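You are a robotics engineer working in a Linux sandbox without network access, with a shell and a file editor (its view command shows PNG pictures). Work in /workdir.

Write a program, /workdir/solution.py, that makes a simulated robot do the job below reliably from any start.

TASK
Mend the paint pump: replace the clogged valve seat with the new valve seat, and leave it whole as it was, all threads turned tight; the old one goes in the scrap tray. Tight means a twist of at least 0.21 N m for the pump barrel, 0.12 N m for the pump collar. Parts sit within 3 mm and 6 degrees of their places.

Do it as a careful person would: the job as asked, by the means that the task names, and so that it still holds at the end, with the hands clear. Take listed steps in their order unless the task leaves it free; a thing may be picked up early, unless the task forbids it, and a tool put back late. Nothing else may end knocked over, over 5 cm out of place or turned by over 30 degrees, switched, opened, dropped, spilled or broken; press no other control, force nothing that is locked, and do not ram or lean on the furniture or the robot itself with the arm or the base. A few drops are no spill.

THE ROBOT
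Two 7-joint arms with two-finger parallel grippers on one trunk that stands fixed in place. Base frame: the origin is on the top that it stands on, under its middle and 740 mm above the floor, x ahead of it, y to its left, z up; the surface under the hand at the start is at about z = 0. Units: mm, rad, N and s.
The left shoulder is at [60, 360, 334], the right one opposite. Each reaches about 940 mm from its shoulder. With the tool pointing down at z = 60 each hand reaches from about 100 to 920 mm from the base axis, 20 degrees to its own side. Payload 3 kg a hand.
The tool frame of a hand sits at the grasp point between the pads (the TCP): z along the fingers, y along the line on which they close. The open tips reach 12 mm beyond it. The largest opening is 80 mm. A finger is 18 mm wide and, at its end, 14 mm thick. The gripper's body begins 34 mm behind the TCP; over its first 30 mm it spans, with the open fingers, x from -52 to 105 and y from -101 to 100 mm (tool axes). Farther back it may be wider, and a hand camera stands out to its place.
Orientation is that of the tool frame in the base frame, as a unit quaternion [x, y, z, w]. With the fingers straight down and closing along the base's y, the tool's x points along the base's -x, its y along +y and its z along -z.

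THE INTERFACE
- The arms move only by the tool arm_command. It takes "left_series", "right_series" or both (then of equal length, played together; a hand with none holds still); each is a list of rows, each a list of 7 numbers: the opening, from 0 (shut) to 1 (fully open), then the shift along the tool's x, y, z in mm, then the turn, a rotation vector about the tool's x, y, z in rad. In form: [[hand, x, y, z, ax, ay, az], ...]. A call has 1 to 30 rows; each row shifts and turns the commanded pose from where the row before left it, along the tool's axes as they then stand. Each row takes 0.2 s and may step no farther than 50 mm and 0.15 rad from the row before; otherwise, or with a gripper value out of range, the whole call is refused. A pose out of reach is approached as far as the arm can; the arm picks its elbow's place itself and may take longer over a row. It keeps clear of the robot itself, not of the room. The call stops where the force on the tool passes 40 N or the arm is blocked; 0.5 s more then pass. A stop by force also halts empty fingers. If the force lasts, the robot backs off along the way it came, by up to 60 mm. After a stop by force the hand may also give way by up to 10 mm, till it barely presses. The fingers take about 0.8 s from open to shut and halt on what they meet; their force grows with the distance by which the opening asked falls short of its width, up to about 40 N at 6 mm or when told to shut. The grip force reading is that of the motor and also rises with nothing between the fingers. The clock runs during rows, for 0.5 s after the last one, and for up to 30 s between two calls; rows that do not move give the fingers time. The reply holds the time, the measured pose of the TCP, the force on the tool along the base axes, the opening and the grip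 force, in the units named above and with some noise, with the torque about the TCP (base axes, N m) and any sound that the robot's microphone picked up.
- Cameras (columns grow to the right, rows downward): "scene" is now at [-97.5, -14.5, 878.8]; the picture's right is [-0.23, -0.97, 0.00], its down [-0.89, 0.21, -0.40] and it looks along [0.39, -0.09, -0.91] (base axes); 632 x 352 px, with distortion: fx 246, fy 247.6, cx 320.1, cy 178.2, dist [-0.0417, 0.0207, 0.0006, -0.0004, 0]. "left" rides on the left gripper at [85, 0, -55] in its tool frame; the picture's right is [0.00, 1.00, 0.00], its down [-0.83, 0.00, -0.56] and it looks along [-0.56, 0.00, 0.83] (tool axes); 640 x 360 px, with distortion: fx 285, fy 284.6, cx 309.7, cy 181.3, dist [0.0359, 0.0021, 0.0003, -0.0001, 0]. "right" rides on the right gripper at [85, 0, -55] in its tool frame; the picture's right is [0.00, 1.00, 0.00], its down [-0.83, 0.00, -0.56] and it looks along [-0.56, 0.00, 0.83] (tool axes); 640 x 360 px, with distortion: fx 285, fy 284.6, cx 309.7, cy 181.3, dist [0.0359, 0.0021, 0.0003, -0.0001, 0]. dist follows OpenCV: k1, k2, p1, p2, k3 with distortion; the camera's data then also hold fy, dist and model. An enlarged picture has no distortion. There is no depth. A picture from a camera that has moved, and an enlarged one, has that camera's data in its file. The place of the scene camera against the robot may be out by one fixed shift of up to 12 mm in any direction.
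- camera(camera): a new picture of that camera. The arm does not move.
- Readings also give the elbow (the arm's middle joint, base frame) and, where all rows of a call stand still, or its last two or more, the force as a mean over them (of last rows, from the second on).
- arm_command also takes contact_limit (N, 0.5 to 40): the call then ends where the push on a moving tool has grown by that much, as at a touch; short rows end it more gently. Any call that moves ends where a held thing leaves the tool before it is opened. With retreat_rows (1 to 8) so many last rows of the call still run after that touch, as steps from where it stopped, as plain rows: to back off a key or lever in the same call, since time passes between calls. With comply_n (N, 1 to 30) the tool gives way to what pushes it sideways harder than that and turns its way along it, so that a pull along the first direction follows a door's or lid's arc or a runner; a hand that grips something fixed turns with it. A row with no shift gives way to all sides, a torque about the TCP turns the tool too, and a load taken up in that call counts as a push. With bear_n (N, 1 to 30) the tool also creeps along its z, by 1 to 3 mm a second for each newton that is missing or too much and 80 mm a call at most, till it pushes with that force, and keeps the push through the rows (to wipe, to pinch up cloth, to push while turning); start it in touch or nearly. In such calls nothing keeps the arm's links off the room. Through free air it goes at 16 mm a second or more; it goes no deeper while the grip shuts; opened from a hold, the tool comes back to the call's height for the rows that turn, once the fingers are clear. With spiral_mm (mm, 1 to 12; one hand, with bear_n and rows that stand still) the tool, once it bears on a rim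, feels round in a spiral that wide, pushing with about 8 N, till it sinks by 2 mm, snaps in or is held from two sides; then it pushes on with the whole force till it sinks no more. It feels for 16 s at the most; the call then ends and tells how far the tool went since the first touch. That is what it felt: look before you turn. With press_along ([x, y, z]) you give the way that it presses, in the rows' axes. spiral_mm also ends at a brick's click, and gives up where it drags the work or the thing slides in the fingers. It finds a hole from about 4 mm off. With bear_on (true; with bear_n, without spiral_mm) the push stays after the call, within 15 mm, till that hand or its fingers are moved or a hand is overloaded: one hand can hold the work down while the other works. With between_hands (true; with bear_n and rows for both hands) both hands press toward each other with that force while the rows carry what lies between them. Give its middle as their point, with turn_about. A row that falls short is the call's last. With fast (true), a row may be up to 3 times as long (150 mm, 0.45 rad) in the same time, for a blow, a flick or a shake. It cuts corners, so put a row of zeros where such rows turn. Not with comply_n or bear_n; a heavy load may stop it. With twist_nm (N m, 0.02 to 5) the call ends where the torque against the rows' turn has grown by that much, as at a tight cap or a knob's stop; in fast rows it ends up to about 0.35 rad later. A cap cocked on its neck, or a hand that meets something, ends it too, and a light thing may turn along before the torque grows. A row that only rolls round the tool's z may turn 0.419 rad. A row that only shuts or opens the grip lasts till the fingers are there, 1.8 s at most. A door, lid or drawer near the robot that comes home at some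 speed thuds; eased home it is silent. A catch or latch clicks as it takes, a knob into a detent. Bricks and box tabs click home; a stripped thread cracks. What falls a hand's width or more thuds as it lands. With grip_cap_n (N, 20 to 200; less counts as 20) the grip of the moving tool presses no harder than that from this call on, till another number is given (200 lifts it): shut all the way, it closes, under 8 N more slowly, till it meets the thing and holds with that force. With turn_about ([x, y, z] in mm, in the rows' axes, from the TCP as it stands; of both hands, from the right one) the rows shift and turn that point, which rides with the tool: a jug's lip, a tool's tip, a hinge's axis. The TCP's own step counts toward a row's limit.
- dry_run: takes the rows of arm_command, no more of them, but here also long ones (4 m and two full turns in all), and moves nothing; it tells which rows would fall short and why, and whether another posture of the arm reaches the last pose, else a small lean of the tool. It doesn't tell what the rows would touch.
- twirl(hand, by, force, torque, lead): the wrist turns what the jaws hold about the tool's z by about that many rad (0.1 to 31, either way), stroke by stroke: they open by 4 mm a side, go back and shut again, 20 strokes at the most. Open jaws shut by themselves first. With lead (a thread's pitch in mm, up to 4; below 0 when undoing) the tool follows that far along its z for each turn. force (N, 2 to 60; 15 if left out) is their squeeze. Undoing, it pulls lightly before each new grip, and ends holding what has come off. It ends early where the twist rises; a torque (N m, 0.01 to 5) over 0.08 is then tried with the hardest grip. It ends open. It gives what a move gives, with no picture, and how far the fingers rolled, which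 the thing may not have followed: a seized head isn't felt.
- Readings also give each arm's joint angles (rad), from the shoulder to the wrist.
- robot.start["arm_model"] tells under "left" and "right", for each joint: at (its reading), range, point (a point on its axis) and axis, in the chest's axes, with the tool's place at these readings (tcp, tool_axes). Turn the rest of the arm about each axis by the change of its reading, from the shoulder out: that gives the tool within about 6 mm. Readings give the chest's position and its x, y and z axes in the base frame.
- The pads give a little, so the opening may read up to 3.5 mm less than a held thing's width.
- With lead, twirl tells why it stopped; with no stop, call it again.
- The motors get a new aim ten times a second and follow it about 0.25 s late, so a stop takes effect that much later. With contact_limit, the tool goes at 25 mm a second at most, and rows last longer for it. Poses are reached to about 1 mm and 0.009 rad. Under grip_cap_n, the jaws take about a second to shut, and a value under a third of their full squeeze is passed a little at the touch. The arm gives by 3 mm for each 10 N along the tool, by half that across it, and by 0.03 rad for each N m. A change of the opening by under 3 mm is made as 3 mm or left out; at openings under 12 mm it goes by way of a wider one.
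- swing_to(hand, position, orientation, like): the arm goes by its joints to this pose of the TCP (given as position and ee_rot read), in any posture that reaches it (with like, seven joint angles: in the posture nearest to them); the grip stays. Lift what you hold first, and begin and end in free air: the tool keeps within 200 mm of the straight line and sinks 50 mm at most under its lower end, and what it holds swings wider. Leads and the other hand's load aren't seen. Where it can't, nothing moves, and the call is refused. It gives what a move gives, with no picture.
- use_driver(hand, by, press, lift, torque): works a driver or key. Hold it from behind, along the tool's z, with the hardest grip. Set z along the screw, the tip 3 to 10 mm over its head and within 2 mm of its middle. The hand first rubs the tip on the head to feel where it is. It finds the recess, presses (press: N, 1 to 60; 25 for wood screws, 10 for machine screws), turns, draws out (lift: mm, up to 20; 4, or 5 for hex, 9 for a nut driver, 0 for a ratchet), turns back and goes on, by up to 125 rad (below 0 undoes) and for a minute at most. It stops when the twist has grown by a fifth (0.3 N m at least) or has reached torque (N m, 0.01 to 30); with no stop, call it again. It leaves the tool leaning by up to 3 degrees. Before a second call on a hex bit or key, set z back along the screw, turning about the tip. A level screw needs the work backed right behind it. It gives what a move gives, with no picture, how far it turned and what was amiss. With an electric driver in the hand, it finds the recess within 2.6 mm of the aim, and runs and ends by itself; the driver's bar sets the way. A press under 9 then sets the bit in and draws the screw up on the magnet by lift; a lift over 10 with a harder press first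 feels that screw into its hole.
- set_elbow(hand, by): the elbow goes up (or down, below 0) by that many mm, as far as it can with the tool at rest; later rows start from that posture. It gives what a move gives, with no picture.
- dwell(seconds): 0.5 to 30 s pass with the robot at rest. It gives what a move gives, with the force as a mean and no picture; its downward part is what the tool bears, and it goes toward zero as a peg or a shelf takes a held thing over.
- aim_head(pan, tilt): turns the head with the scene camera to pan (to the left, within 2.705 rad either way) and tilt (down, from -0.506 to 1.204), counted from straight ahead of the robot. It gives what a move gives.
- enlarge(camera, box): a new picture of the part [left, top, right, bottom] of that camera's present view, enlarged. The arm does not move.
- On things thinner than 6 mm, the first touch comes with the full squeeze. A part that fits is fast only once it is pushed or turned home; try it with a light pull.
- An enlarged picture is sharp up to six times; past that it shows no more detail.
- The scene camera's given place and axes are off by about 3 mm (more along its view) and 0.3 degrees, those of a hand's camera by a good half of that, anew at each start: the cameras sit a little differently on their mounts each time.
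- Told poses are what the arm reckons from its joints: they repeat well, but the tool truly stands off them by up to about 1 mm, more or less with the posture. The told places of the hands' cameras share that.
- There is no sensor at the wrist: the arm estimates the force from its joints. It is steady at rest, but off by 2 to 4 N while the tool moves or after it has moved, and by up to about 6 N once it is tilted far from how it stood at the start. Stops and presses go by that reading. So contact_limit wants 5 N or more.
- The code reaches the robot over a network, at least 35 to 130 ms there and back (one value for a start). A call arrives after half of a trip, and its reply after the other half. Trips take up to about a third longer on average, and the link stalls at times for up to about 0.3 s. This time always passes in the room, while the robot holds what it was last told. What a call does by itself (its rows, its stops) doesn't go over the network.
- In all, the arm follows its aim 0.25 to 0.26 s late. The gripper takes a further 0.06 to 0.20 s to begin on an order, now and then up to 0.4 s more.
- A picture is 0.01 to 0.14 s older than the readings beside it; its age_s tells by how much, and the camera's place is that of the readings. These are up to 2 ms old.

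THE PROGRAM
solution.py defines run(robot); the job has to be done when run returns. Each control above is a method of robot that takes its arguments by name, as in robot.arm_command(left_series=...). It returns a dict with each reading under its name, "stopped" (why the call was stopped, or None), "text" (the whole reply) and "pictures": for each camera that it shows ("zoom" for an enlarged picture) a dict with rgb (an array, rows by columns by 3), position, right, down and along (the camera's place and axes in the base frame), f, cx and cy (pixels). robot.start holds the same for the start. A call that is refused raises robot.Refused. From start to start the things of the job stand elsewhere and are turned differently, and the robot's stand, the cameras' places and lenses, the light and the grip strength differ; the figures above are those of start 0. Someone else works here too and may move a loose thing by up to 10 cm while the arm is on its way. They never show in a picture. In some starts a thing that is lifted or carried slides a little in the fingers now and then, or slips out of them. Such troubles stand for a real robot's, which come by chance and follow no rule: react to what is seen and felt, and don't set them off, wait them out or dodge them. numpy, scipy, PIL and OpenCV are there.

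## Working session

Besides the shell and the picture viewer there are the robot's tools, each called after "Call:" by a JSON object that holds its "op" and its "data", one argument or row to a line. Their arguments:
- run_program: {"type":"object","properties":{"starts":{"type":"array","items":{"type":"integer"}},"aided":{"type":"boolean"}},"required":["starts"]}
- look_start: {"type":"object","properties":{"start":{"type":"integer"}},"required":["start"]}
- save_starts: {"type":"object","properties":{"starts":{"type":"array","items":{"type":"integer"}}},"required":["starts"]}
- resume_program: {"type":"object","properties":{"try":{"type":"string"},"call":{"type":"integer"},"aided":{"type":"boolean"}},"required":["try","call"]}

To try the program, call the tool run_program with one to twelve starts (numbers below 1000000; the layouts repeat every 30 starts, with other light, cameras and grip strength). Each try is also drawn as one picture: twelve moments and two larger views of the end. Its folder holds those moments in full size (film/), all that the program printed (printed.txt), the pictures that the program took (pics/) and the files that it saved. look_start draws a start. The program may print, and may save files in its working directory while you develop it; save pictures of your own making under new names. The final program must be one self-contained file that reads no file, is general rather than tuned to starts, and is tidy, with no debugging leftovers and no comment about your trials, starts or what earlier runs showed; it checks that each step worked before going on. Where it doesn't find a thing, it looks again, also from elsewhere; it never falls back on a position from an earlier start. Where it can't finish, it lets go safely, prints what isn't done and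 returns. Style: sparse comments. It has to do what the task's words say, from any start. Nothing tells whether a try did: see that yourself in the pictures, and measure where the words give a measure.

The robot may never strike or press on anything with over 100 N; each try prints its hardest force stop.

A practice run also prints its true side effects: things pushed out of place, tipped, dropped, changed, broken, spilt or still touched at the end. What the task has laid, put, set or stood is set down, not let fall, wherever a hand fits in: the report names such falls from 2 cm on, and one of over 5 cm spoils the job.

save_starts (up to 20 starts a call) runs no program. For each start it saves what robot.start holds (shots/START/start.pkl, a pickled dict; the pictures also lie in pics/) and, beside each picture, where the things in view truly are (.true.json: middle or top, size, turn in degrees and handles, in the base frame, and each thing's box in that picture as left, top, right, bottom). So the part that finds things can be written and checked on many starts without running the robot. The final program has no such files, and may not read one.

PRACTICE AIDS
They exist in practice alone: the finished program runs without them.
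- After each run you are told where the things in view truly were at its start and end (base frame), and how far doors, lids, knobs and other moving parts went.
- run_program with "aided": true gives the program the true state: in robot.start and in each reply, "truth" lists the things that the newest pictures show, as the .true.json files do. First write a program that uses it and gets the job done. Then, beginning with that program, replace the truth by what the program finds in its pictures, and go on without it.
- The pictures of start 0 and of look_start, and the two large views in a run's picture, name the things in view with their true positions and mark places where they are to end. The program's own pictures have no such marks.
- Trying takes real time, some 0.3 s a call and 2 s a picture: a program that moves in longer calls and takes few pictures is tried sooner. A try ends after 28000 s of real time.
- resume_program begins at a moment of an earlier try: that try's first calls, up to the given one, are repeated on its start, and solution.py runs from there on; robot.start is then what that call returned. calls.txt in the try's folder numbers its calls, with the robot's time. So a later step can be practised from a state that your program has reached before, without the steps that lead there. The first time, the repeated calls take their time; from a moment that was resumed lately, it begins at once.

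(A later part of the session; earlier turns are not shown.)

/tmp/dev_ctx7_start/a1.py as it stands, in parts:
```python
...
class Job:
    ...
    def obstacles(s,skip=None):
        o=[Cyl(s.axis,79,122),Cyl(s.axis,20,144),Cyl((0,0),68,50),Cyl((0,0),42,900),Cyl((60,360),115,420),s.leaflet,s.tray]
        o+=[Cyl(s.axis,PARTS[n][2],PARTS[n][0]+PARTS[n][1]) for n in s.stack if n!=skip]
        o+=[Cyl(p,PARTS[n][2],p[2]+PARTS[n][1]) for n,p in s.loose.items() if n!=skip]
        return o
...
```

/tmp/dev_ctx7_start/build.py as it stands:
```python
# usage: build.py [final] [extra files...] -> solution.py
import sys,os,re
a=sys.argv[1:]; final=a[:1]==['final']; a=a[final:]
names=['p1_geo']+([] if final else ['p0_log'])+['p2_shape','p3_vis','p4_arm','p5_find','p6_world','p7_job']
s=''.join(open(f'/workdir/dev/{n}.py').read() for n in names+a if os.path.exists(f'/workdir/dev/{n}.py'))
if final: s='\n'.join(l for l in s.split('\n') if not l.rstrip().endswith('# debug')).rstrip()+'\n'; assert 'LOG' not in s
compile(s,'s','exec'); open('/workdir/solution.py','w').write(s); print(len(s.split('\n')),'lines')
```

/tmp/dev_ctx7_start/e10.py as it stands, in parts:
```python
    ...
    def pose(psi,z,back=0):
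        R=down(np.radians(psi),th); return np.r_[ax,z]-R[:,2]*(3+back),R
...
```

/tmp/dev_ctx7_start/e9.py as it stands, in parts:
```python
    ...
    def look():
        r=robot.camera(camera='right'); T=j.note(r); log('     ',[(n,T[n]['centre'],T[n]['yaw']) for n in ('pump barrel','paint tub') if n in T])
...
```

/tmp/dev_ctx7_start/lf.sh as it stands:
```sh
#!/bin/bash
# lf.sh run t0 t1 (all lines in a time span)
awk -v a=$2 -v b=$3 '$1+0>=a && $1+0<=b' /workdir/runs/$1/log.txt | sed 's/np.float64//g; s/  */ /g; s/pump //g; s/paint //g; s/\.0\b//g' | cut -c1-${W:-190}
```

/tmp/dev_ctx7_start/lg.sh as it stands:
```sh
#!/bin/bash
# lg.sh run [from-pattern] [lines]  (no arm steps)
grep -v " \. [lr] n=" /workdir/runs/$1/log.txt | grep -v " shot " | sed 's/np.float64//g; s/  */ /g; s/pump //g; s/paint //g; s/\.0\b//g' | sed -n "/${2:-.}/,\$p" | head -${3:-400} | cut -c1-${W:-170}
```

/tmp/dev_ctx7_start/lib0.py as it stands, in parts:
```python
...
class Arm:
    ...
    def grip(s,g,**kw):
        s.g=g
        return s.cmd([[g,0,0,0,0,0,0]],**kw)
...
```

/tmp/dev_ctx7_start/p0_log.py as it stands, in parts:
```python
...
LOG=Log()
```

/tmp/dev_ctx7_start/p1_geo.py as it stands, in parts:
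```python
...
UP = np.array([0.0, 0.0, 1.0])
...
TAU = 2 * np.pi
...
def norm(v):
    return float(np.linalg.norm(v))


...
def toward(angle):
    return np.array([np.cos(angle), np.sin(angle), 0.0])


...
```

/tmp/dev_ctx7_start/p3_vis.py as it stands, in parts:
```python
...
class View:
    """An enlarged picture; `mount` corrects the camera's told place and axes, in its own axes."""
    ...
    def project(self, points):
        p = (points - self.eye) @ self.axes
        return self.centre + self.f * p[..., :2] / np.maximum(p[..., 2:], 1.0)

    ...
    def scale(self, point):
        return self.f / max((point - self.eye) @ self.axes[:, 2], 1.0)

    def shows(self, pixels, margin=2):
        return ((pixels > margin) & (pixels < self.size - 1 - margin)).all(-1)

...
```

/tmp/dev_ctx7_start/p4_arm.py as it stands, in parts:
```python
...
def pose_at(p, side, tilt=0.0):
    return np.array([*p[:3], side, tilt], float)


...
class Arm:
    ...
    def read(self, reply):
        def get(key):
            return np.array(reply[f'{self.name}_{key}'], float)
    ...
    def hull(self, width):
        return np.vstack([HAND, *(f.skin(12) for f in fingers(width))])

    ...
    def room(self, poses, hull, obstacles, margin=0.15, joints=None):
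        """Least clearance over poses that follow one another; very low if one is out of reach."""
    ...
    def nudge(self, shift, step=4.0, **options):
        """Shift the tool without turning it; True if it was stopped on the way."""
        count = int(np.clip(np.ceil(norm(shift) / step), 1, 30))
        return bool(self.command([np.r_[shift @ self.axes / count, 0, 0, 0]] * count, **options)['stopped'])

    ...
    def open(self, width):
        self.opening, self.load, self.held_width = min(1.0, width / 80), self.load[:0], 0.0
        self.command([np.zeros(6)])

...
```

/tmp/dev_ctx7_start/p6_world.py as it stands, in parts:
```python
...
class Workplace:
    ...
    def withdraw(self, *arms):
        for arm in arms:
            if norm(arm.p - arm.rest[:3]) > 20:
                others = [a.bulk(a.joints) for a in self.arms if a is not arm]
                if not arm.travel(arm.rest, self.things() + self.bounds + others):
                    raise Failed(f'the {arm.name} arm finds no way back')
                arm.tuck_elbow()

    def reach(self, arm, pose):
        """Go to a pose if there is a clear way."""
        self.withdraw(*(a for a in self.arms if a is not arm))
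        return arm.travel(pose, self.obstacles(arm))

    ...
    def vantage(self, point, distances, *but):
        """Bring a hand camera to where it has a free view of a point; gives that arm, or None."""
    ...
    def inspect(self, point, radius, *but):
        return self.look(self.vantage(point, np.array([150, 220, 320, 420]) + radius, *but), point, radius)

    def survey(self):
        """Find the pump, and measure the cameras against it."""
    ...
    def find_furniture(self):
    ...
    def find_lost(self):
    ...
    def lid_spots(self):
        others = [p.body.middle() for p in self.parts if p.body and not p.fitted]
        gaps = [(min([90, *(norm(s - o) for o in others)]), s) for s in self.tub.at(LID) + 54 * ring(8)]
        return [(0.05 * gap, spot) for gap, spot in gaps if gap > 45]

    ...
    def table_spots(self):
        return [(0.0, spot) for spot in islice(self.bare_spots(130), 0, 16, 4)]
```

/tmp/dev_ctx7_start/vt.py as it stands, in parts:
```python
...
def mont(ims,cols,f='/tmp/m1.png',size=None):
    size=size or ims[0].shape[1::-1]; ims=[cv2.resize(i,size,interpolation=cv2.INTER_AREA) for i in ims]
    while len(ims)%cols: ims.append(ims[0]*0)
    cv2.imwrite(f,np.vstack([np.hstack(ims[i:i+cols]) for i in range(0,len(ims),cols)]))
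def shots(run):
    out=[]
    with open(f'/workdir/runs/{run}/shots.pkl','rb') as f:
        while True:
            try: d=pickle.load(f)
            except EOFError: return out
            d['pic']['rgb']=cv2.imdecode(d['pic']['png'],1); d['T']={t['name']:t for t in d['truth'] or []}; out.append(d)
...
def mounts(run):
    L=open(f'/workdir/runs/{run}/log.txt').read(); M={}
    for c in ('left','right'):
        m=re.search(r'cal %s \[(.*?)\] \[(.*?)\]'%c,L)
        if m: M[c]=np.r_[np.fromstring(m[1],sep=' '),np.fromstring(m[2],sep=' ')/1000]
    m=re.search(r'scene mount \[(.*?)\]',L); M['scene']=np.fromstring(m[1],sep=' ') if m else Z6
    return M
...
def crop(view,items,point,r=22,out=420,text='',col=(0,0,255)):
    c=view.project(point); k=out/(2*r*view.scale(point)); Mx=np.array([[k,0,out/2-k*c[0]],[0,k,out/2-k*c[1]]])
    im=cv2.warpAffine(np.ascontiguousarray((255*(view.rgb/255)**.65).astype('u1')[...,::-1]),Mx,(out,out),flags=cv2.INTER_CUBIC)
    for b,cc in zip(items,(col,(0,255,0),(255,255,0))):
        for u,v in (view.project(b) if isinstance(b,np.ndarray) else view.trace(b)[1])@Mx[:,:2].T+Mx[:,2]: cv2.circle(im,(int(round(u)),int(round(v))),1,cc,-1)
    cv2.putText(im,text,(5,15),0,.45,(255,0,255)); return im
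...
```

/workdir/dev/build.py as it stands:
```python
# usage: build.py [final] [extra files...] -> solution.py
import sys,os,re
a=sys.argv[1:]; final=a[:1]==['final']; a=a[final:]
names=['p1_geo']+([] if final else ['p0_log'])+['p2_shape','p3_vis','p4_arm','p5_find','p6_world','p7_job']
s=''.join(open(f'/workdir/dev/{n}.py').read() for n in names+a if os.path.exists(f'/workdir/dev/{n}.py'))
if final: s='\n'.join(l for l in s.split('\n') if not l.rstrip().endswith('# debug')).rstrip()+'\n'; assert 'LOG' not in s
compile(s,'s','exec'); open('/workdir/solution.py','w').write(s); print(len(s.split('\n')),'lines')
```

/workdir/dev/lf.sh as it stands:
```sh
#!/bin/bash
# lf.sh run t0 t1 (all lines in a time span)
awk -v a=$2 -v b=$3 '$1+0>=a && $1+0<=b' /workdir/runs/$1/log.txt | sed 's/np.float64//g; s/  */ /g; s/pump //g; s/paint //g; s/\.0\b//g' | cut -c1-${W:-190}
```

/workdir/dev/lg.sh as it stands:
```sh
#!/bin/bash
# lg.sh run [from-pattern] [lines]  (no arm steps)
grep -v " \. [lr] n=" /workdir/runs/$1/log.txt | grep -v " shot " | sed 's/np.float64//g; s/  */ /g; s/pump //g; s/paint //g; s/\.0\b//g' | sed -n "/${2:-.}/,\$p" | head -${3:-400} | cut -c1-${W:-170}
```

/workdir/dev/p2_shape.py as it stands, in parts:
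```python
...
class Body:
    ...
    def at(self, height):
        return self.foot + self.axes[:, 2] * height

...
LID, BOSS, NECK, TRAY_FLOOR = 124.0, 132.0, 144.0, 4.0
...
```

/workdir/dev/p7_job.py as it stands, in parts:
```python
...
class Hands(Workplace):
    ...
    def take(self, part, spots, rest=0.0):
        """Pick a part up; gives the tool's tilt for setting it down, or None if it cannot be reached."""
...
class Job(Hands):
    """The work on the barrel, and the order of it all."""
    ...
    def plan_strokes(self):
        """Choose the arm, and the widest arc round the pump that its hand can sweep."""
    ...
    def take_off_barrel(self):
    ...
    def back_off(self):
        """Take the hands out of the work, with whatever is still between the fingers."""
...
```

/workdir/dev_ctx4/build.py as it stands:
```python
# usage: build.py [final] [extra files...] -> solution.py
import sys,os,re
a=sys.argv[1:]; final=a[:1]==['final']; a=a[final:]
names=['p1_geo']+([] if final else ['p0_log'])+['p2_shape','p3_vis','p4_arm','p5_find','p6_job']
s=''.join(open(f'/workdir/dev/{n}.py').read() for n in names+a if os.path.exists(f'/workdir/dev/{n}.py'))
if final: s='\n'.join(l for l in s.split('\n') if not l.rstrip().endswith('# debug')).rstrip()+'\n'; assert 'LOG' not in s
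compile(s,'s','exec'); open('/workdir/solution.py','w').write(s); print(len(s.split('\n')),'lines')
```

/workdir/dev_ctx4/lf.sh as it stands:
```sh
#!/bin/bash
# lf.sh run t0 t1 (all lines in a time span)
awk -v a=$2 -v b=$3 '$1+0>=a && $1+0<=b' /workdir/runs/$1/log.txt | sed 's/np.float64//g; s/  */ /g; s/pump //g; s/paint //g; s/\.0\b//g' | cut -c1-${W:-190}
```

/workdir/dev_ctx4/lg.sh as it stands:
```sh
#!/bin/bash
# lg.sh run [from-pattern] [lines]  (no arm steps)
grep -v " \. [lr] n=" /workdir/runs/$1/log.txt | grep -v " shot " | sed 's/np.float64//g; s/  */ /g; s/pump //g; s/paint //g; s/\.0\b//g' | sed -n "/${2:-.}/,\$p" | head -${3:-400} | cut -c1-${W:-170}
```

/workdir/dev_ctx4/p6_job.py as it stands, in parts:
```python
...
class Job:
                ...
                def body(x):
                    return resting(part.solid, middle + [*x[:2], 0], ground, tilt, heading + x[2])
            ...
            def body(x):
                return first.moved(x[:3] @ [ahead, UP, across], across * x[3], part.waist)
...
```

```bash
cd /workdir && W=170 dev/lf.sh 036_start63 509 524; echo; W=200 dev/lg.sh 036_start61 "INJECT drop old" 60 | grep -v "leaflet\| tub \["
```

```text
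 509.2 . r n=4 p=[350.1 150.5 195.3] s=[ 0.1 -0. ] w=80.1 f=[ 1.2 -0.1 0.3] tz=0.07 q3=0.74 
 509.2 PLAN slide r [-61. 34.]
 511.4 . r n=1 p=[350.3 150.3 195.5] s=[0.1 0.1] w=45.1 f=[ 1.4 -0.1 0. ] tz=0.06 q3=0.74 
 513 . r n=5 p=[350.7 150.4 149.7] s=[0.1 0.2] w=45.1 f=[-1.9 0.5 0.4] tz=0.11 q3=0.68 
 515.6 . r n=1 p=[350.8 150.1 149.4] s=[0. 0.3] w=30.5 f=[-2.4 -5.7 2.4] tz=0.05 q3=0.67 
 521 . r n=24 p=[293. 184.1 165. ] s=[-0.5 -1.4] w=31.1 f=[ 3.3 -12.8 31.7] tz=0 q3=0.71 ['heard: thud, thud']
 521 TROUBLE the right arm was held up ['mend:1946', 'insert:1565', 'stand_up:1526', 'make_room:1500', 'slide_tub:1508', 'go:668']

 494.6 INJECT drop old seat [ 179. -147. 190.]
 498.9 TROUBLE a part slipped from the left hand ['mend:1943', 'scrap:1547', 'fetch:1544', 'carry:1431', 'reach:939', 'travel:692', 'go:667', 'move:660', 'command2:2064', 'command:634', 'check_grip:64
 529.8 stack old seat [-0.26 -0.23 -0.97] 0 0 [('clogged valve seat', [202, -128, 14], -88, 0)]
 536.1 identify old seat [ 198.2 -129.85 4. ] [(0, (0.78)), (180, (0.72)), (58, (0.33)), (58, (0.32))]
 547.1 identify old seat [ 198.83 -129.85 4. ] [(0, (0.68)), (180, (0.33)), (58, (0.3)), (58, (0.28))]
 547.1 found old seat [ 202.39 -127.29 14. ] 0 0.68 [('clogged valve seat', [202, -128, 14], -88, 0)]
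 547.1 PLAN strokes l [ 70. 150.]
 566.9 PLAN new l [165. -26. -26.]
 568.8 take new seat [118.25 -15.07 10. ] 0.04 [('valve seat', [187, -48, 10], -69, 0)]
 568.8 TROUBLE the new seat is not where it was ['mend:1946', 'insert:1567', 'fetch:1537', 'take:1383']
 603.1 stack new seat [-0.05 0.11 2.98] 0 0 [('valve seat', [187, -48, 10], -69, 0)]
 609.5 identify new seat [184.28 -48.53 0. ] [(0, (0.83)), (180, (0.81)), (58, (0.5)), (58, (0.49))]
 622.6 identify new seat [184.2 -48.79 0. ] [(0, (0.82)), (180, (0.48)), (58, (0.44)), (112, (0.42))]
 622.6 found new seat [187.51 -46.79 10. ] 0 0.82 [('valve seat', [187, -48, 10], -69, 0)]
 622.6 PLAN strokes l [ 70. 150.]
 631.9 PLAN new l [ 75. -17. -17.]
 633.6 take new seat [187.72 -47.1 10. ] 0.74 [('valve seat', [187, -48, 10], -69, 0)]
 643.1 gripped [-2.25 -0.17 0.7 ] 17.5
 646.6 INJECT drop new seat [185. -57. 157.]
 649.1 TROUBLE a part slipped from the left hand ['mend:1946', 'insert:1567', 'fetch:1544', 'carry:1431', 'reach:939', 'travel:692', 'go:667', 'move:660', 'command2:2064', 'command:634', 'check_grip:6
 681.6 stack new seat [-0.02 0.28 1.98] 1 0 [('valve seat', [134, 13, 12], -13, 60)]
 687.8 identify new seat [132.48 13.31 0. ] [(58, (0.7)), (58, (0.7)), (112, (0.58)), (0, (0.57))]
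 699.6 identify new seat [130.93 12.46 0. ] [(58, (0.57)), (180, (0.24)), (112, (0.24)), (58, (0.19))]
 699.6 found new seat [133.99 13.98 11.64] 58 0.57 [('valve seat', [134, 13, 12], -13, 60)]
 699.6 PLAN strokes l [ 70. 150.]
 716.2 PLAN slide l [69. -1.]
 726.3 TROUBLE the left arm was held up ['mend:1946', 'insert:1565', 'stand_up:1526', 'make_room:1500', 'slide_tub:1508', 'go:668']
 754 PLAN strokes l [ 70. 150.]
 763 PLAN slide l [68. 2.]
 774.8 TROUBLE the left arm was held up ['mend:1946', 'insert:1565', 'stand_up:1526', 'make_room:1500', 'slide_tub:1508', 'go:668']
 803 PLAN strokes l [ 70. 150.]
 810.9 PLAN slide l [65. 8.]
 822 TROUBLE the left arm was held up ['mend:1946', 'insert:1565', 'stand_up:1526', 'make_room:1500', 'slide_tub:1508', 'go:668']
 852 PLAN strokes l [ 70. 150.]
 861.4 PLAN slide l [62. 16.]
 870.1 TROUBLE the left arm was held up ['mend:1946', 'insert:1565', 'stand_up:1526', 'make_room:1500', 'slide_tub:1508', 'go:668']
```

```bash
cd /workdir && F='leaflet\| tub \[\|PLAN strokes'; echo == 66; W=170 dev/lg.sh 036_start66 "INJECT drop cage" 75 | grep -v "$F" | sed "s/\['mend.*\('[a-z_]*:[0-9]*', '[a-z_]*:[0-9]*'\]\)/\1/" | cut -c1-150
```

```text
== 66
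 355.1 INJECT drop cage [356. 150. 164.]
 359.4 TROUBLE a part slipped from the right hand ['mend:1941', 'set_aside:1530', 'set_down:1476', 'land:1470', 'touch_down:1461', 'go:667', 'move:660
 388.7 held cage [ -0.07 0.01 -10.79] tilt -0.2 [0.2 0.15 0.27]
 394 set down cage 12.2
 411.1 stack spring [ 0.11 -0.09 0.02] 0 0.08 [('spring', [360, 194, 134], 49, 90)]
 411.1 stack cage [-0.61 0.15 0.66] 2 0 [('poppet cage', [363, 150, 142], -97, 0)]
 411.1 stack poppet [-0.66 0.05 0.69] 0 0.82 [('steel poppet', [300, 152, 159], -89, 0)]
 417.2 identify cage [362.93 151.6 124. ] [(0, (0.85)), (180, (0.71)), (90, (0.54)), (90, (0.53))]
 424 identify cage [361.6 150.77 124. ] [(0, (0.88)), (90, (0.49)), (180, (0.48)), (90, (0.43))]
 424 found cage [363.49 149.77 141.5 ] 0 0.88 [('poppet cage', [363, 150, 142], -97, 0)]
 427 spring on the cage 0.1787542022913464
 432.5 identify spring [308.17 192.62 124. ] [(90, (0.27)), (90, (0.27)), (90, (0.27)), (90, (0.27))]
 432.5 identify spring [247.39 132.05 124. ] [(0, (0.36)), (90, (0.23)), (90, (0.23)), (90, (0.23))]
 432.5 identify spring [245.95 111.52 124. ] [(90, (0.27)), (90, (0.26)), (90, (0.25)), (90, (0.24))]
 432.5 identify spring [291.27 48.12 0. ] [(90, (0.25)), (90, (0.22)), (90, (0.21)), (90, (0.2))]
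 445.2 identify spring [237.97 128.66 124. ] [(90, (0.34)), (90, (0.33)), (90, (0.31)), (90, (0.29))]
 445.2 found spring [239.48 122.08 134. ] 90 0.34 [('spring', [360, 194, 134], 49, 90)]
 445.2 identify spring [293.65 126.3 124. ] [(90, (0.27)), (90, (0.27)), (90, (0.27)), (90, (0.27))]
 445.2 identify spring [325.79 201.01 124. ] [(90, (0.32)), (90, (0.32)), (90, (0.26)), (90, (0.26))]
 445.2 identify spring [259.37 104.03 124. ] [(90, (0.15)), (90, (0.13)), (90, (0.13)), (90, (0.11))]
 445.2 identify spring [228.32 186.11 0. ] [(90, (0.65)), (90, (0.26)), (0, (0.24)), (90, (0.22))]
 453.9 identify spring [243.45 185.95 124. ] [(0, (0)), (90, (0)), (90, (0)), (90, (0))]
 453.9 found spring [243.45 175.95 139. ] 0 0 [('spring', [360, 194, 134], 49, 90)]
 457.3 identify spring [336.95 191.55 124. ] [(90, (0.25)), (0, (0.21)), (90, (0.19)), (90, (0.19))]
 457.3 found spring [342.89 190.2 134. ] 90 0.25 [('spring', [360, 194, 134], 49, 90)]
 461 identify spring [252.38 128.97 124. ] [(90, (0.46)), (90, (0.44)), (90, (0.41)), (90, (0.35))]
 461 identify spring [260.01 102.68 124. ] [(90, (0.34)), (90, (0.33)), (90, (0.31)), (90, (0.29))]
 461 identify spring [251.44 108.97 124. ] [(90, (0.42)), (90, (0.4)), (90, (0.38)), (90, (0.34))]
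 461 identify spring [356.7 105.37 124. ] [(90, (0.2)), (90, (0.2)), (90, (0.18)), (90, (0.18))]
 461 identify spring [296.52 71.76 0. ] [(90, (0.22)), (90, (0.21)), (90, (0.21)), (90, (0.19))]
 467.7 identify spring [241.4 124.65 124. ] [(90, (0.23)), (90, (0.23)), (90, (0.22)), (90, (0.22))]
 467.7 found spring [233.51 124.78 134. ] 90 0.23 [('spring', [360, 194, 134], 49, 90)]
 470.7 identify spring [242.93 121.17 124. ] [(90, (0.22)), (90, (0.22)), (90, (0.19)), (90, (0.19))]
 470.7 found spring [234.42 121.93 134. ] 90 0.22 [('spring', [360, 194, 134], 49, 90)]
 475.2 identify spring [317.24 187.64 124. ] [(90, (0.27)), (90, (0.25)), (90, (0.21)), (90, (0.2))]
 475.2 identify spring [258.81 129.16 124. ] [(90, (0.24)), (90, (0.2)), (90, (0.19)), (90, (0.19))]
 475.2 identify spring [257.58 109.22 124. ] [(90, (0.22)), (90, (0.22)), (90, (0.2)), (90, (0.2))]
 475.2 identify spring [493.36 87.04 0. ] [(90, (0.19)), (0, (0.16)), (90, (0.15)), (90, (0.14))]
 475.2 identify spring [-14.79 274.11 0. ] [(90, (0.57)), (90, (0.42)), (90, (0.42)), (90, (0.41))]
 475.2 identify spring [713.05 137.38 0. ] [(90, (0.63)), (90, (0.63)), (90, (0.6)), (90, (0.32))]
 485.1 identify spring [723.81 148.86 0. ] [(90, (0.54)), (90, (0.54)), (90, (0.28)), (90, (0.28))]
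 485.1 found spring [724.39 159.27 10. ] 90 0.54 [('spring', [360, 194, 134], 49, 90)]
 491.4 PLAN pop r [0. 0. 0.]
 493.6 take poppet [299.61 152.62 159. ] 0.83 [('steel poppet', [300, 152, 159], -89, 0)]
 501.5 gripped [-0.76 0.32 -0. ] 14
 507.5 held poppet [0. 0. 0.] tilt 0 [0.44 0.32 0.27]
 514.4 set down poppet 1.9
 519 PLAN old r [0. 9. 9.]
 521 take old seat [299.89 152.59 146. ] 0.59 [('clogged valve seat', [300, 152, 146], -88, 0)]
 529 gripped [-0.64 -0.03 -0.09] 17.7
 532.7 INJECT drop old seat [172. -64. 101.]
 537.4 TROUBLE a part slipped from the right hand ['mend:1943', 'scrap:1547', 'fetch:1544', 'carry:1431', 'reach:939', 'travel:692', 'go:667', 'move:6
 567.4 stack old seat [ 0.19 -0.02 0.84] 1 0 [('clogged valve seat', [173, -64, 14], -43, 0)]
 573.2 identify old seat [167.98 -65.43 4. ] [(0, (0.75)), (180, (0.71)), (58, (0.47)), (58, (0.46))]
 584.1 identify old seat [169.83 -65.15 4. ] [(0, (0.6)), (180, (0.53)), (58, (0.37)), (58, (0.36))]
 584.1 found old seat [172.3 -62.71 14. ] 0 0.6 [('clogged valve seat', [173, -64, 14], -43, 0)]
 593.2 PLAN new r [30. -9. -9.]
 595.4 take new seat [168.11 157.45 10. ] 0.72 [('valve seat', [169, 157, 10], 17, 0)]
 603.6 gripped [-0.67 0.2 0.11] 17.7
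 613.4 held new seat [-1.06 0.12 0.42] tilt 0.3 [0.69 0.72 0.73]
 616.3 held new seat [-0.21 0.13 0.47] tilt -0.3 [0.73 0.73 0.68]
 630.4 insert new seat 1 [ 0.02 0.63 137. ]
 633 stack new seat [-0.51 0.19 1.48] 1 0.8 [('valve seat', [300, 152, 146], 17, 0)]
 636.3 PLAN pop r [0. 0. 0.]
 638.7 take poppet [261.7 189.81 133. ] 0.76 [('steel poppet', [262, 189, 133], -84, 0)]
```

```bash
cd /workdir && F='leaflet\| tub \[\|PLAN strokes'; echo == 69; W=170 dev/lg.sh 036_start69 "INJECT swing" 62 | grep -v "$F" | cut -c1-150
```

```text
== 69
 290.5 INJECT swing barrel [439. 240. 114.]
 294.6 cap [-2.68 -1.93 0.48] 0.92 lean 0.3 [('barrel', [438, 239, 88], 62, 2), ('head', [439, 217, 154], -85, 2)]
 300.1 set down barrel 1.2
 303.1 parked [439.46 237.43 0. ] 0.75 [('barrel', [438, 237, 46], 62, 0), ('head', [440, 216, 112], -85, 0)]
 303.1 nozzle -85.30746480242186
 308.6 PLAN cag l [60. 0. 0.]
 310.8 take cage [349.18 101.43 164.5 ] 0.89 [('poppet cage', [348, 101, 165], -87, 0)]
 327.3 gripped [-0.38 0.48 -0. ] 24.5
 331.4 INJECT drop cage [387. 139. 189.]
 335.6 TROUBLE a part slipped from the left hand ['mend:1941', 'set_aside:1530', 'set_down:1476', 'carry:1431', 'reach:939', 'travel:692', 'go:667', '
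 360.9 stack spring [ 0.01 0.08 10.33] 1 0 [('spring', [478, 240, 10], -78, 90)]
 360.9 stack cage [-0.28 0.17 -0.15] 1 0 [('poppet cage', [426, 141, 12], -34, 89)]
 360.9 stack poppet [-0.3 -0.3 0.78] 1 0.84 [('steel poppet', [348, 101, 159], -87, 0)]
 374.6 identify cage [434.73 149.71 0. ] [(90, (0.75)), (0, (0.27)), (180, (0.25)), (90, (0.23))]
 378.3 identify cage [427.63 141.63 0. ] [(90, (0.88)), (90, (0.34)), (90, (0.33)), (90, (0.32))]
 378.3 found cage [427.47 141.12 12.45] 90 0.88 [('poppet cage', [426, 141, 12], -34, 89)]
 384.4 identify spring [354.79 141.29 124. ] [(90, (0.29)), (90, (0.29)), (90, (0.29)), (90, (0.29))]
 384.4 identify spring [295.43 80.06 124. ] [(0, (0.41)), (90, (0.23)), (90, (0.23)), (90, (0.22))]
 384.4 identify spring [294.51 59.27 124. ] [(90, (0.26)), (90, (0.26)), (90, (0.26)), (90, (0.25))]
 384.4 identify spring [341.44 -2.99 0. ] [(90, (0.28)), (90, (0.27)), (90, (0.21)), (90, (0.21))]
 384.4 identify spring [352.36 -12.52 0. ] [(90, (0.19)), (90, (0.16)), (90, (0.16)), (90, (0.15))]
 384.4 identify spring [331.48 -90.5 0. ] [(90, (0.25)), (90, (0.24)), (0, (0.18)), (90, (0.16))]
 384.4 identify spring [270.75 433.84 0. ] [(90, (0.34)), (90, (0.31)), (90, (0.24)), (0, (0.24))]
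 396.7 identify spring [284.99 77.58 124. ] [(90, (0.23)), (90, (0.22)), (90, (0.22)), (90, (0.21))]
 396.7 found spring [283.99 70.35 134. ] 90 0.23 [('spring', [478, 240, 10], -78, 90)]
 405.7 identify spring [258. 436.41 0. ] [(90, (0.04)), (90, (0.03)), (90, (0.03)), (90, (0.03))]
 405.7 found spring [249.45 431.36 10. ] 90 0.04 [('spring', [478, 240, 10], -78, 90)]
 405.7 identify spring [355.79 142.21 124. ] [(90, (0.32)), (90, (0.32)), (90, (0.31)), (90, (0.31))]
 405.7 identify spring [295.37 80.85 124. ] [(0, (0.42)), (90, (0.24)), (90, (0.24)), (90, (0.22))]
 405.7 identify spring [399.98 145.11 124. ] [(90, (0.2)), (90, (0.2)), (90, (0.19)), (90, (0.19))]
 405.7 identify spring [295.31 59.91 124. ] [(90, (0.28)), (90, (0.28)), (90, (0.26)), (90, (0.23))]
 405.7 identify spring [273.77 76.7 0. ] [(90, (0.19)), (90, (0.18)), (90, (0.13)), (90, (0.05))]
 405.7 identify spring [435.68 212.28 0. ] [(0, (0.21)), (90, (0.18)), (90, (0.18)), (90, (0.11))]
 405.7 identify spring [460.53 -56.25 0. ] [(90, (0.44)), (90, (0.44)), (90, (0.43)), (90, (0.43))]
 405.7 identify spring [462.76 -84.1 0. ] [(90, (0.13)), (90, (0.12)), (0, (0.1)), (90, (0.08))]
 430.5 identify spring [473.75 -51.47 0. ] [(90, (0.4)), (90, (0.4)), (90, (0.32)), (90, (0.32))]
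 430.5 found spring [473.89 -51.45 10. ] 90 0.4 [('spring', [478, 240, 10], -78, 90)]
 435.7 identify spring [285.04 77.37 124. ] [(90, (0.38)), (90, (0.37)), (90, (0.31)), (90, (0.31))]
 435.7 found spring [288.42 68.54 134. ] 90 0.38 [('spring', [478, 240, 10], -78, 90)]
 440 identify spring [326.73 119.6 124. ] [(90, (0.28)), (0, (0.25)), (90, (0.19)), (90, (0.18))]
 440 identify spring [358.52 146.98 124. ] [(90, (0.32)), (90, (0.32)), (90, (0.15)), (90, (0.15))]
 440 identify spring [388.26 75.04 124. ] [(90, (0.16)), (90, (0.16)), (90, (0.14)), (90, (0.14))]
 440 identify spring [301.04 87.79 124. ] [(90, (0.32)), (90, (0.32)), (90, (0.21)), (90, (0.21))]
 440 identify spring [302.19 128.92 124. ] [(90, (0.48)), (90, (0.47)), (90, (0.29)), (90, (0.29))]
 440 identify spring [300.1 67.57 124. ] [(90, (0.22)), (90, (0.19)), (90, (0.18)), (90, (0.18))]
 440 identify spring [ 468.83 -119.82 0. ] [(90, (0.35)), (90, (0.35)), (90, (0.22)), (90, (0.22))]
 440 identify spring [ 473.54 -164.56 0. ] [(90, (0.39)), (90, (0.36)), (90, (0.24)), (90, (0.24))]
 448.1 identify spring [288.8 124.49 124. ] [(90, (0.16)), (90, (0.16)), (90, (0.14)), (90, (0.13))]
 448.1 found spring [284.31 134.12 134. ] 90 0.16 [('spring', [478, 240, 10], -78, 90)]
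 453.2 identify spring [ 487.99 -164.45 0. ] [(90, (0.67)), (90, (0.3)), (90, (0.29)), (0, (0.22))]
 453.2 found spring [ 493.07 -156.64 10. ] 90 0.67 [('spring', [478, 240, 10], -78, 90)]
 459.9 PLAN pop r [0. 0. 0.]
 462.1 take poppet [347.47 100.45 159. ] 0.86 [('steel poppet', [348, 101, 159], -87, 0)]
 469.8 gripped [-0.76 0.39 0. ] 14
 476.7 held poppet [0. 0. 0.] tilt 0 [0.83 0.69 0.7 ]
 476.7 INJECT drop poppet [403. 102. 159.]
 480.5 TROUBLE a part slipped from the right hand ['mend:1941', 'set_aside:1530', 'set_down:1476', 'land:1470', 'touch_down:1461', 'go:667', 'move:660
```

```bash
cd /workdir && rm -f /tmp/m1.png && cat > /tmp/loose.py <<'E'
exec(open('/workdir/dev/vt.py').read())
def cases(name,runs='036_*'):
    for run in sorted(glob.glob('/workdir/runs/'+runs)):
        run=os.path.basename(run); M=mounts(run)
        for k,s in enumerate(shots(run)):
            t=s['T'].get(name)
            if t and 'centre' in t: yield run,k,s,View(s['pic'],M[s['cam']]),t
if __name__=='__main__':
    ims=[]; seen={}
    for run,k,s,v,t in cases('spring'):
        c=np.array(t['centre'],float)
        if abs(t.get('tilt',0))>20 and v.shows(v.project(c),20) and v.scale(c)>0.8:
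            key=(run,s['cam']=='scene',round(np.log(v.scale(c))*1.5))
            if key in seen: continue
            seen[key]=1; ims.append(crop(v,[],c,45,260,f"{run[9:]} {k} {s['cam'][0]} {v.scale(c):.1f}"))
    print(len(ims)); mont(ims[:24],6)
E
python3 /tmp/loose.py
```

```text
20
```

View /tmp/m1.png

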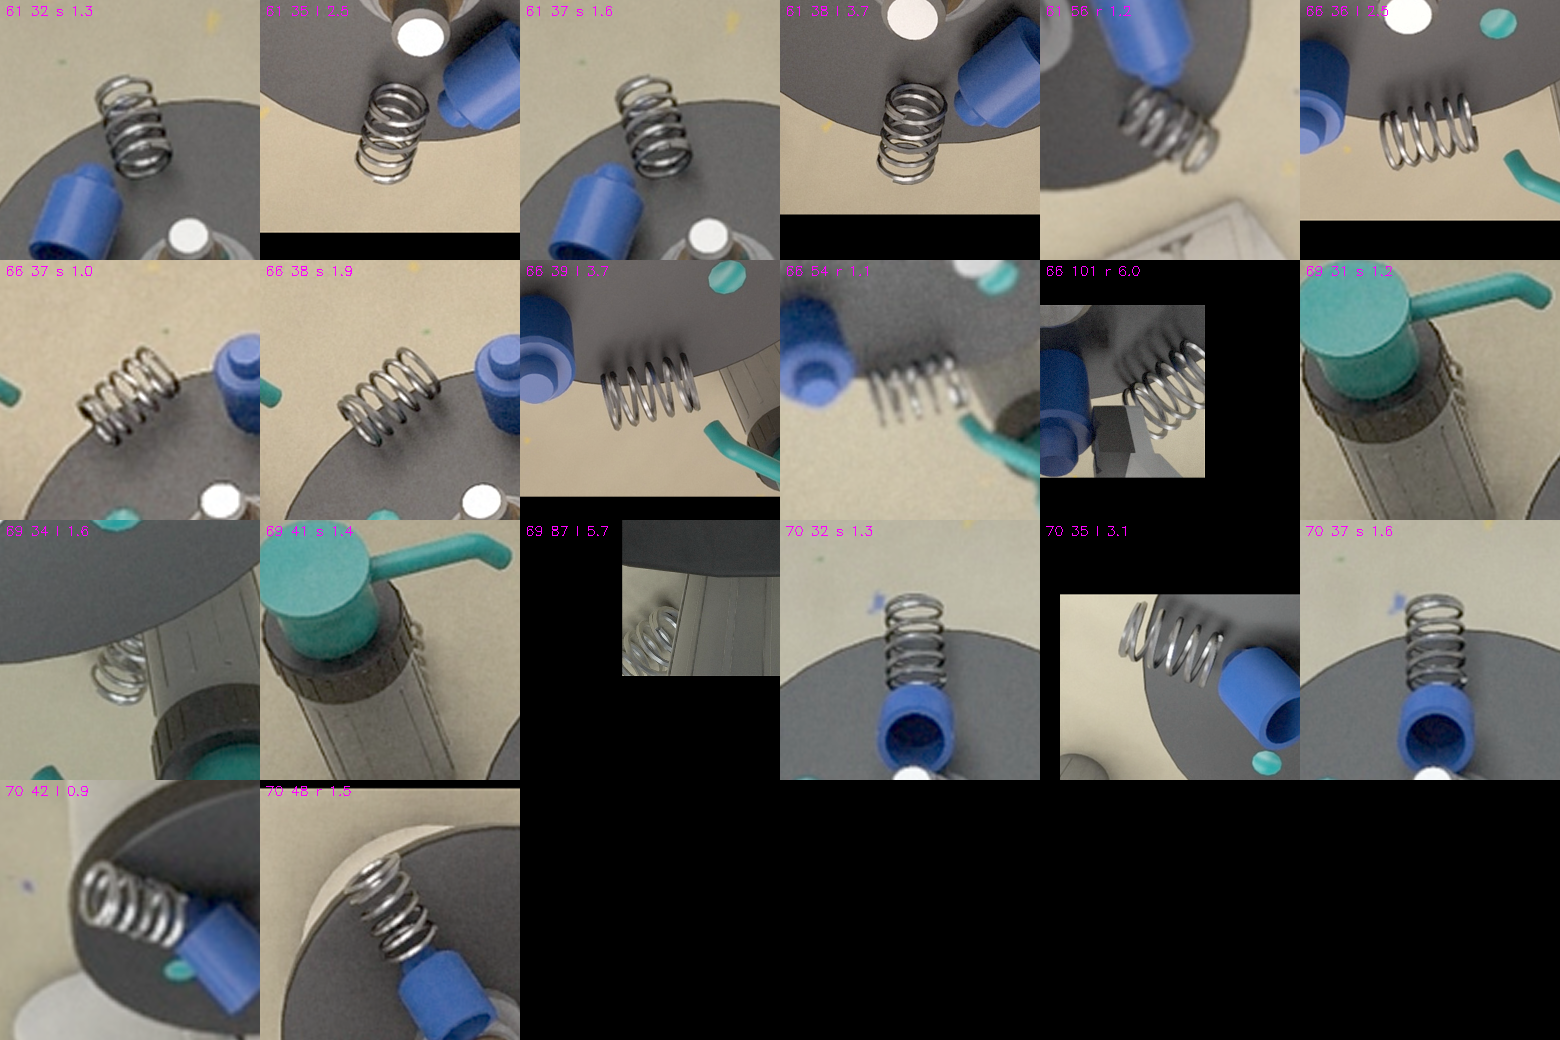

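```bash
cd /workdir && for s in 66 70; do echo == $s; grep -n -B3 "was held up" runs/036_start$s/log.txt | cut -d- -f2- | sed 's/  */ /g' | cut -c1-230; done; grep -B22 "was held up" runs/036_start70/log.txt | grep -v " \. \| shot\|tub \[" | sed 's/np.float64//g; s/  */ /g'| cut -c1-150; echo == 67; W=150 dev/lg.sh 036_start67 "INJECT" 100 | grep -v 'leaflet\| tub \[\|PLAN strokes\|identify\|stack\|gripped\|held\|take ' | head -30; grep " \. [lr] n=" runs/036_start67/log.txt | tail -5 | cut -c1-120
```

```text
== 66
 694.4 . r n=1 p=[362.5 152.1 154.2] s=[-0.2 -0.3] w=39.3 f=[ 2.8 -0.2 29.9] tz=-0.2 q3=0.65 
 696.3 . r n=1 p=[362.4 152.2 154.2] s=[ 0.2 -0. ] w=39.1 f=[ 2.5 -1.5 37.6] tz=-0.11 q3=0.65 
 698.3 . r n=1 p=[363.7 153. 155.6] s=[ 0. -0.2] w=39.1 f=[ 1.5 -1.1 6.1] tz=0.05 q3=0.65 ['stops so far: 1, the hardest at 43 N', 'stopped in row 1 (right hand): the force on the tool passed its limit at 43 N (the readings are fr
453: 698.3 TROUBLE the right arm was held up ['mend:1946', 'insert:1567', 'fetch:1537', 'take:1374', 'settle:682', 'go:668']
== 70
 646.0 . l n=3 p=[201.3 96.4 169.5] s=[-105.2 17.1] w=32.5 f=[ 1.9 -4.5 19.4] tz=-0.06 q3=-0.02 
 648.0 . l n=1 p=[201.6 96.5 168.1] s=[-105.3 16.9] w=33.1 f=[ 5.9 -10.1 33.1] tz=-0.15 q3=-0.02 
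 650.2 . l n=1 p=[201.2 98.5 167. ] s=[-105.2 17.2] w=32.3 f=[2.6 0.3 0.8] tz=0.02 q3=-0.01 ['stops so far: 1, the hardest at 46 N', 'stopped in row 1 (left hand): the force on the tool passed its limit at 46 N (the readings are f
388: 650.2 TROUBLE the left arm was held up ['mend:1943', 'scrap:1547', 'fetch:1537', 'take:1374', 'settle:682', 'go:668']
 614.0 held poppet [-1.16 0.11 0.85] tilt -0.6 [0.55 0.54 0.6 ]
 620.0 set down poppet 0.7
 639.5 PLAN old l [255. 17. 17.]
 641.9 take old seat [200.18 98.38 146. ] 0.74 [('clogged valve seat', [200.0, 101.0, 146.0], -92.0, 0)]
 650.2 TROUBLE the left arm was held up ['mend:1943', 'scrap:1547', 'fetch:1537', 'take:1374', 'settle:682', 'go:668']
== 67
 286 INJECT swing barrel [440. 301. 113.]
 290.2 TROUBLE a part slipped from the left hand ['mend:1936', 'take_off_barrel:1785', 'park:1767', 'travel:942', 'reach:939', 'travel:692', 'go:667',
 308 barrel on the tub 0.10161929444268866
 321 found barrel [437.6 326.57 21.9 ] 90 0.65 [('barrel', [436, 328, 20], 30, 88)]
 321 parked [413.66 369.32 21.9 ] 0.65 [('barrel', [436, 328, 20], 30, 88), ('head', [454, 256, 14], -151, 92)]
 334.9 PLAN barrel l [-61. 0.]
 337.1 parked [413.34 370.55 21.9 ] 0.83 [('barrel', [436, 328, 20], 30, 88), ('head', [454, 256, 14], -151, 92)]
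 352 set down barrel -0.2
 368.2 found barrel [561.31 330.38 21.9 ] 90 0.65 [('barrel', [561, 331, 20], 31, 88)]
 368.2 parked [537.43 373.18 21.9 ] 0.64 [('barrel', [561, 331, 20], 31, 88), ('head', [580, 259, 14], -149, 92)]
 374.6 PLAN barrel l [-61. 0.]
 376.5 parked [538.39 373.48 21.9 ] 0.79 [('barrel', [561, 331, 20], 31, 88), ('head', [580, 259, 14], -149, 92)]
 391.3 set down barrel 0.2
 408.1 found barrel [559.83 330.31 21.9 ] 90 0.64 [('barrel', [560, 331, 20], 32, 88)]
 408.1 parked [534.51 372.25 21.9 ] 0.64 [('barrel', [560, 331, 20], 32, 88), ('head', [580, 259, 14], -149, 92)]
 414.3 PLAN barrel l [-59. 0.]
 416.3 parked [534.91 371.99 21.9 ] 0.8 [('barrel', [560, 331, 20], 32, 88), ('head', [580, 259, 14], -149, 92)]
 431.2 set down barrel 0.3
 448.3 found barrel [560.05 330.44 21.9 ] 90 0.63 [('barrel', [560, 331, 20], 31, 88)]
 448.3 parked [535.32 372.71 21.9 ] 0.63 [('barrel', [560, 331, 20], 31, 88), ('head', [579, 259, 14], -149, 92)]
 455.4 PLAN barrel l [-60. 0.]
 457.4 parked [535.65 372.56 21.9 ] 0.81 [('barrel', [560, 331, 20], 31, 88), ('head', [579, 259, 14], -149, 92)]
 471.9 set down barrel -0.3
 480.7 tuck left [-0.84 -0.63 -0. 2.36 -0. 1.41 -0.05] [299.8 630. 449.8]
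 490.6 found barrel [559.48 330.77 21.9 ] 90 0.63 [('barrel', [559, 332, 20], 31, 88)]
 490.6 parked [534.77 373.06 21.9 ] 0.64 [('barrel', [559, 332, 20], 31, 88), ('head', [578, 260, 14], -149, 92)]
 490.6 TROUBLE the barrel cannot be stood on the table ['mend:1938', 'move_barrel:1835']
 523.6 PLAN barrel l [-60. 0.]
 525.6 parked [535.48 373.38 21.9 ] 0.79 [('barrel', [559, 332, 20], 31, 88), ('head', [578, 260, 14], -149, 92)]
 541 set down barrel 0.3
 905.9     . l n=5 p=[ 358.4 -177.9   70.7] s=[45.  -0.3] w=31.7 f=[-0.4  0.6 -1.1] tz=-0.1 q3=2.22  
 943.0     . l n=9 p=[ 357.5 -178.5  155.5] s=[45.  -0.3] w=31.7 f=[ 0.   0.3 -0.4] tz=0.03 q3=2.08 {'contact_limit': 20
 950.6     . l n=18 p=[ 356.1 -178.9  329.7] s=[45.  -0.3] w=31.7 f=[ 0.4  0.4 -1.2] tz=-0.11 q3=1.81 {'contact_limit': 
 957.9     . l n=9 p=[ 356.  -178.8  414.7] s=[45.  -0.3] w=31.7 f=[ 1.1  1.1 -0.9] tz=-0.07 q3=1.74 {'contact_limit': 2
 958.6     . l n=1 p=[ 356.  -179.3  414.9] s=[45.  -0.3] w=31.7 f=[ 1.1  1.3 -1.3] tz=-0.09 q3=1.74 {'contact_limit': 2
```

```bash
cd /workdir
cat > dev/x31.py <<'E'


# practice only: scatter the parts and photograph them
def run(robot):
    j = Job(robot)
    rng = np.random.default_rng(int(abs(sum(robot.start['left_position']) + sum(robot.start['right_position'])) * 10) + 2)
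    j.survey(); j.find_furniture(); j.find_lost(); j.plan_strokes(); j.take_off_barrel()
    for part in (j.cage, j.poppet, j.old, j.new):
        try:
            if j.take(part, j.table_spots() + j.lid_spots()) is None: continue
            arm = j.hand
            for _ in range(12):
                r = [rng.uniform(20, 75), rng.uniform(75, 130), rng.uniform(130, 280)][rng.integers(3)]
                p = j.tub.at(rng.uniform(165, 220)) + r * toward(rng.uniform(0, TAU))
                way = toward(rng.uniform(0, TAU)) * rng.uniform(5, 25)
                a, b = (pose_at(p + k * way, arm.pose[3], arm.pose[4]) for k in (-2, 2))
                if arm.room([a, b], np.vstack([arm.hull(45), arm.load]), j.obstacles(arm)) > 15 and j.reach(arm, a):
                    arm.opening, arm.held_width = (arm.width + 14) / 80, 0
                    arm.nudge(4 * way, norm(way) + .01)
                    LOG('DROP', part.name, p - j.tub.foot)
                    break
            arm.open(45); j.hand = None
            arm.nudge(UP * 60, 20)
        except Failed as e:
            LOG('TROUBLE', e); j.back_off(); j.hand = None
            for a in j.arms: a.open(50)
    with suppress(Failed): j.withdraw(*j.arms)
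    LOG.T = {}
    LOG.tag = 'tile'
    for x, y in product((50, 250, 450, 650), (-280, 100, 480)):
        j.look(None, np.array([x, y, 0.]), 120)
    LOG.tag = 'lidtile'; j.look(None, j.tub.at(LID), 120)
    with suppress(Failed):
        for a in (0.9, 0, -0.9):
            point = j.tub.foot + 120 * toward(a)
            LOG.tag = 'ring'; j.look(j.vantage(point, (300, 380)), point, 130)
        for name in ('spring', 'steel poppet', 'poppet cage', 'clogged valve seat', 'valve seat'):
            if name in LOG.T and 'centre' in LOG.T[name] and LOG.T[name]['centre'][2] > -10:
                LOG.tag = 'close ' + name
                j.inspect(np.array(LOG.T[name]['centre'], float), 42)
    with open('state.pkl', 'wb') as f:
        pickle.dump(dict(tub=j.tub.foot, tray=j.tray, leaflet=[(s.extents, s.origin, s.axes) for s in j.leaflet], barrel=j.barrel.body.foot, nozzle=j.nozzle,
                         balance={c.name: c.balance for c in (j.scene, *(a.camera for a in j.arms))}, T=LOG.T), f)
E
python3 dev/build.py x31 && OMP_NUM_THREADS=1 python3 dev/fake.py 3 2>&1 | tail -3 | cut -c1-400; grep DROP /tmp/fake/3/log.txt
```

```text
2073 lines
3 ok calls 120 sim 331 cpu 18 strokes l [ 70 150] parking [350 330 0] [70 65] cag l [75 0 0] pop l [60 0 0] old l [60 0 0] new l [135 -9 -9]
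 252.2 DROP cage [ 42.95  78.77 205.91]
 267.4 DROP poppet [122.15  20.87 219.99]
 284.0 DROP old seat [167.91  22.52 198.84]
 310.6 DROP new seat [-98.26 -22.78 208.36]
```

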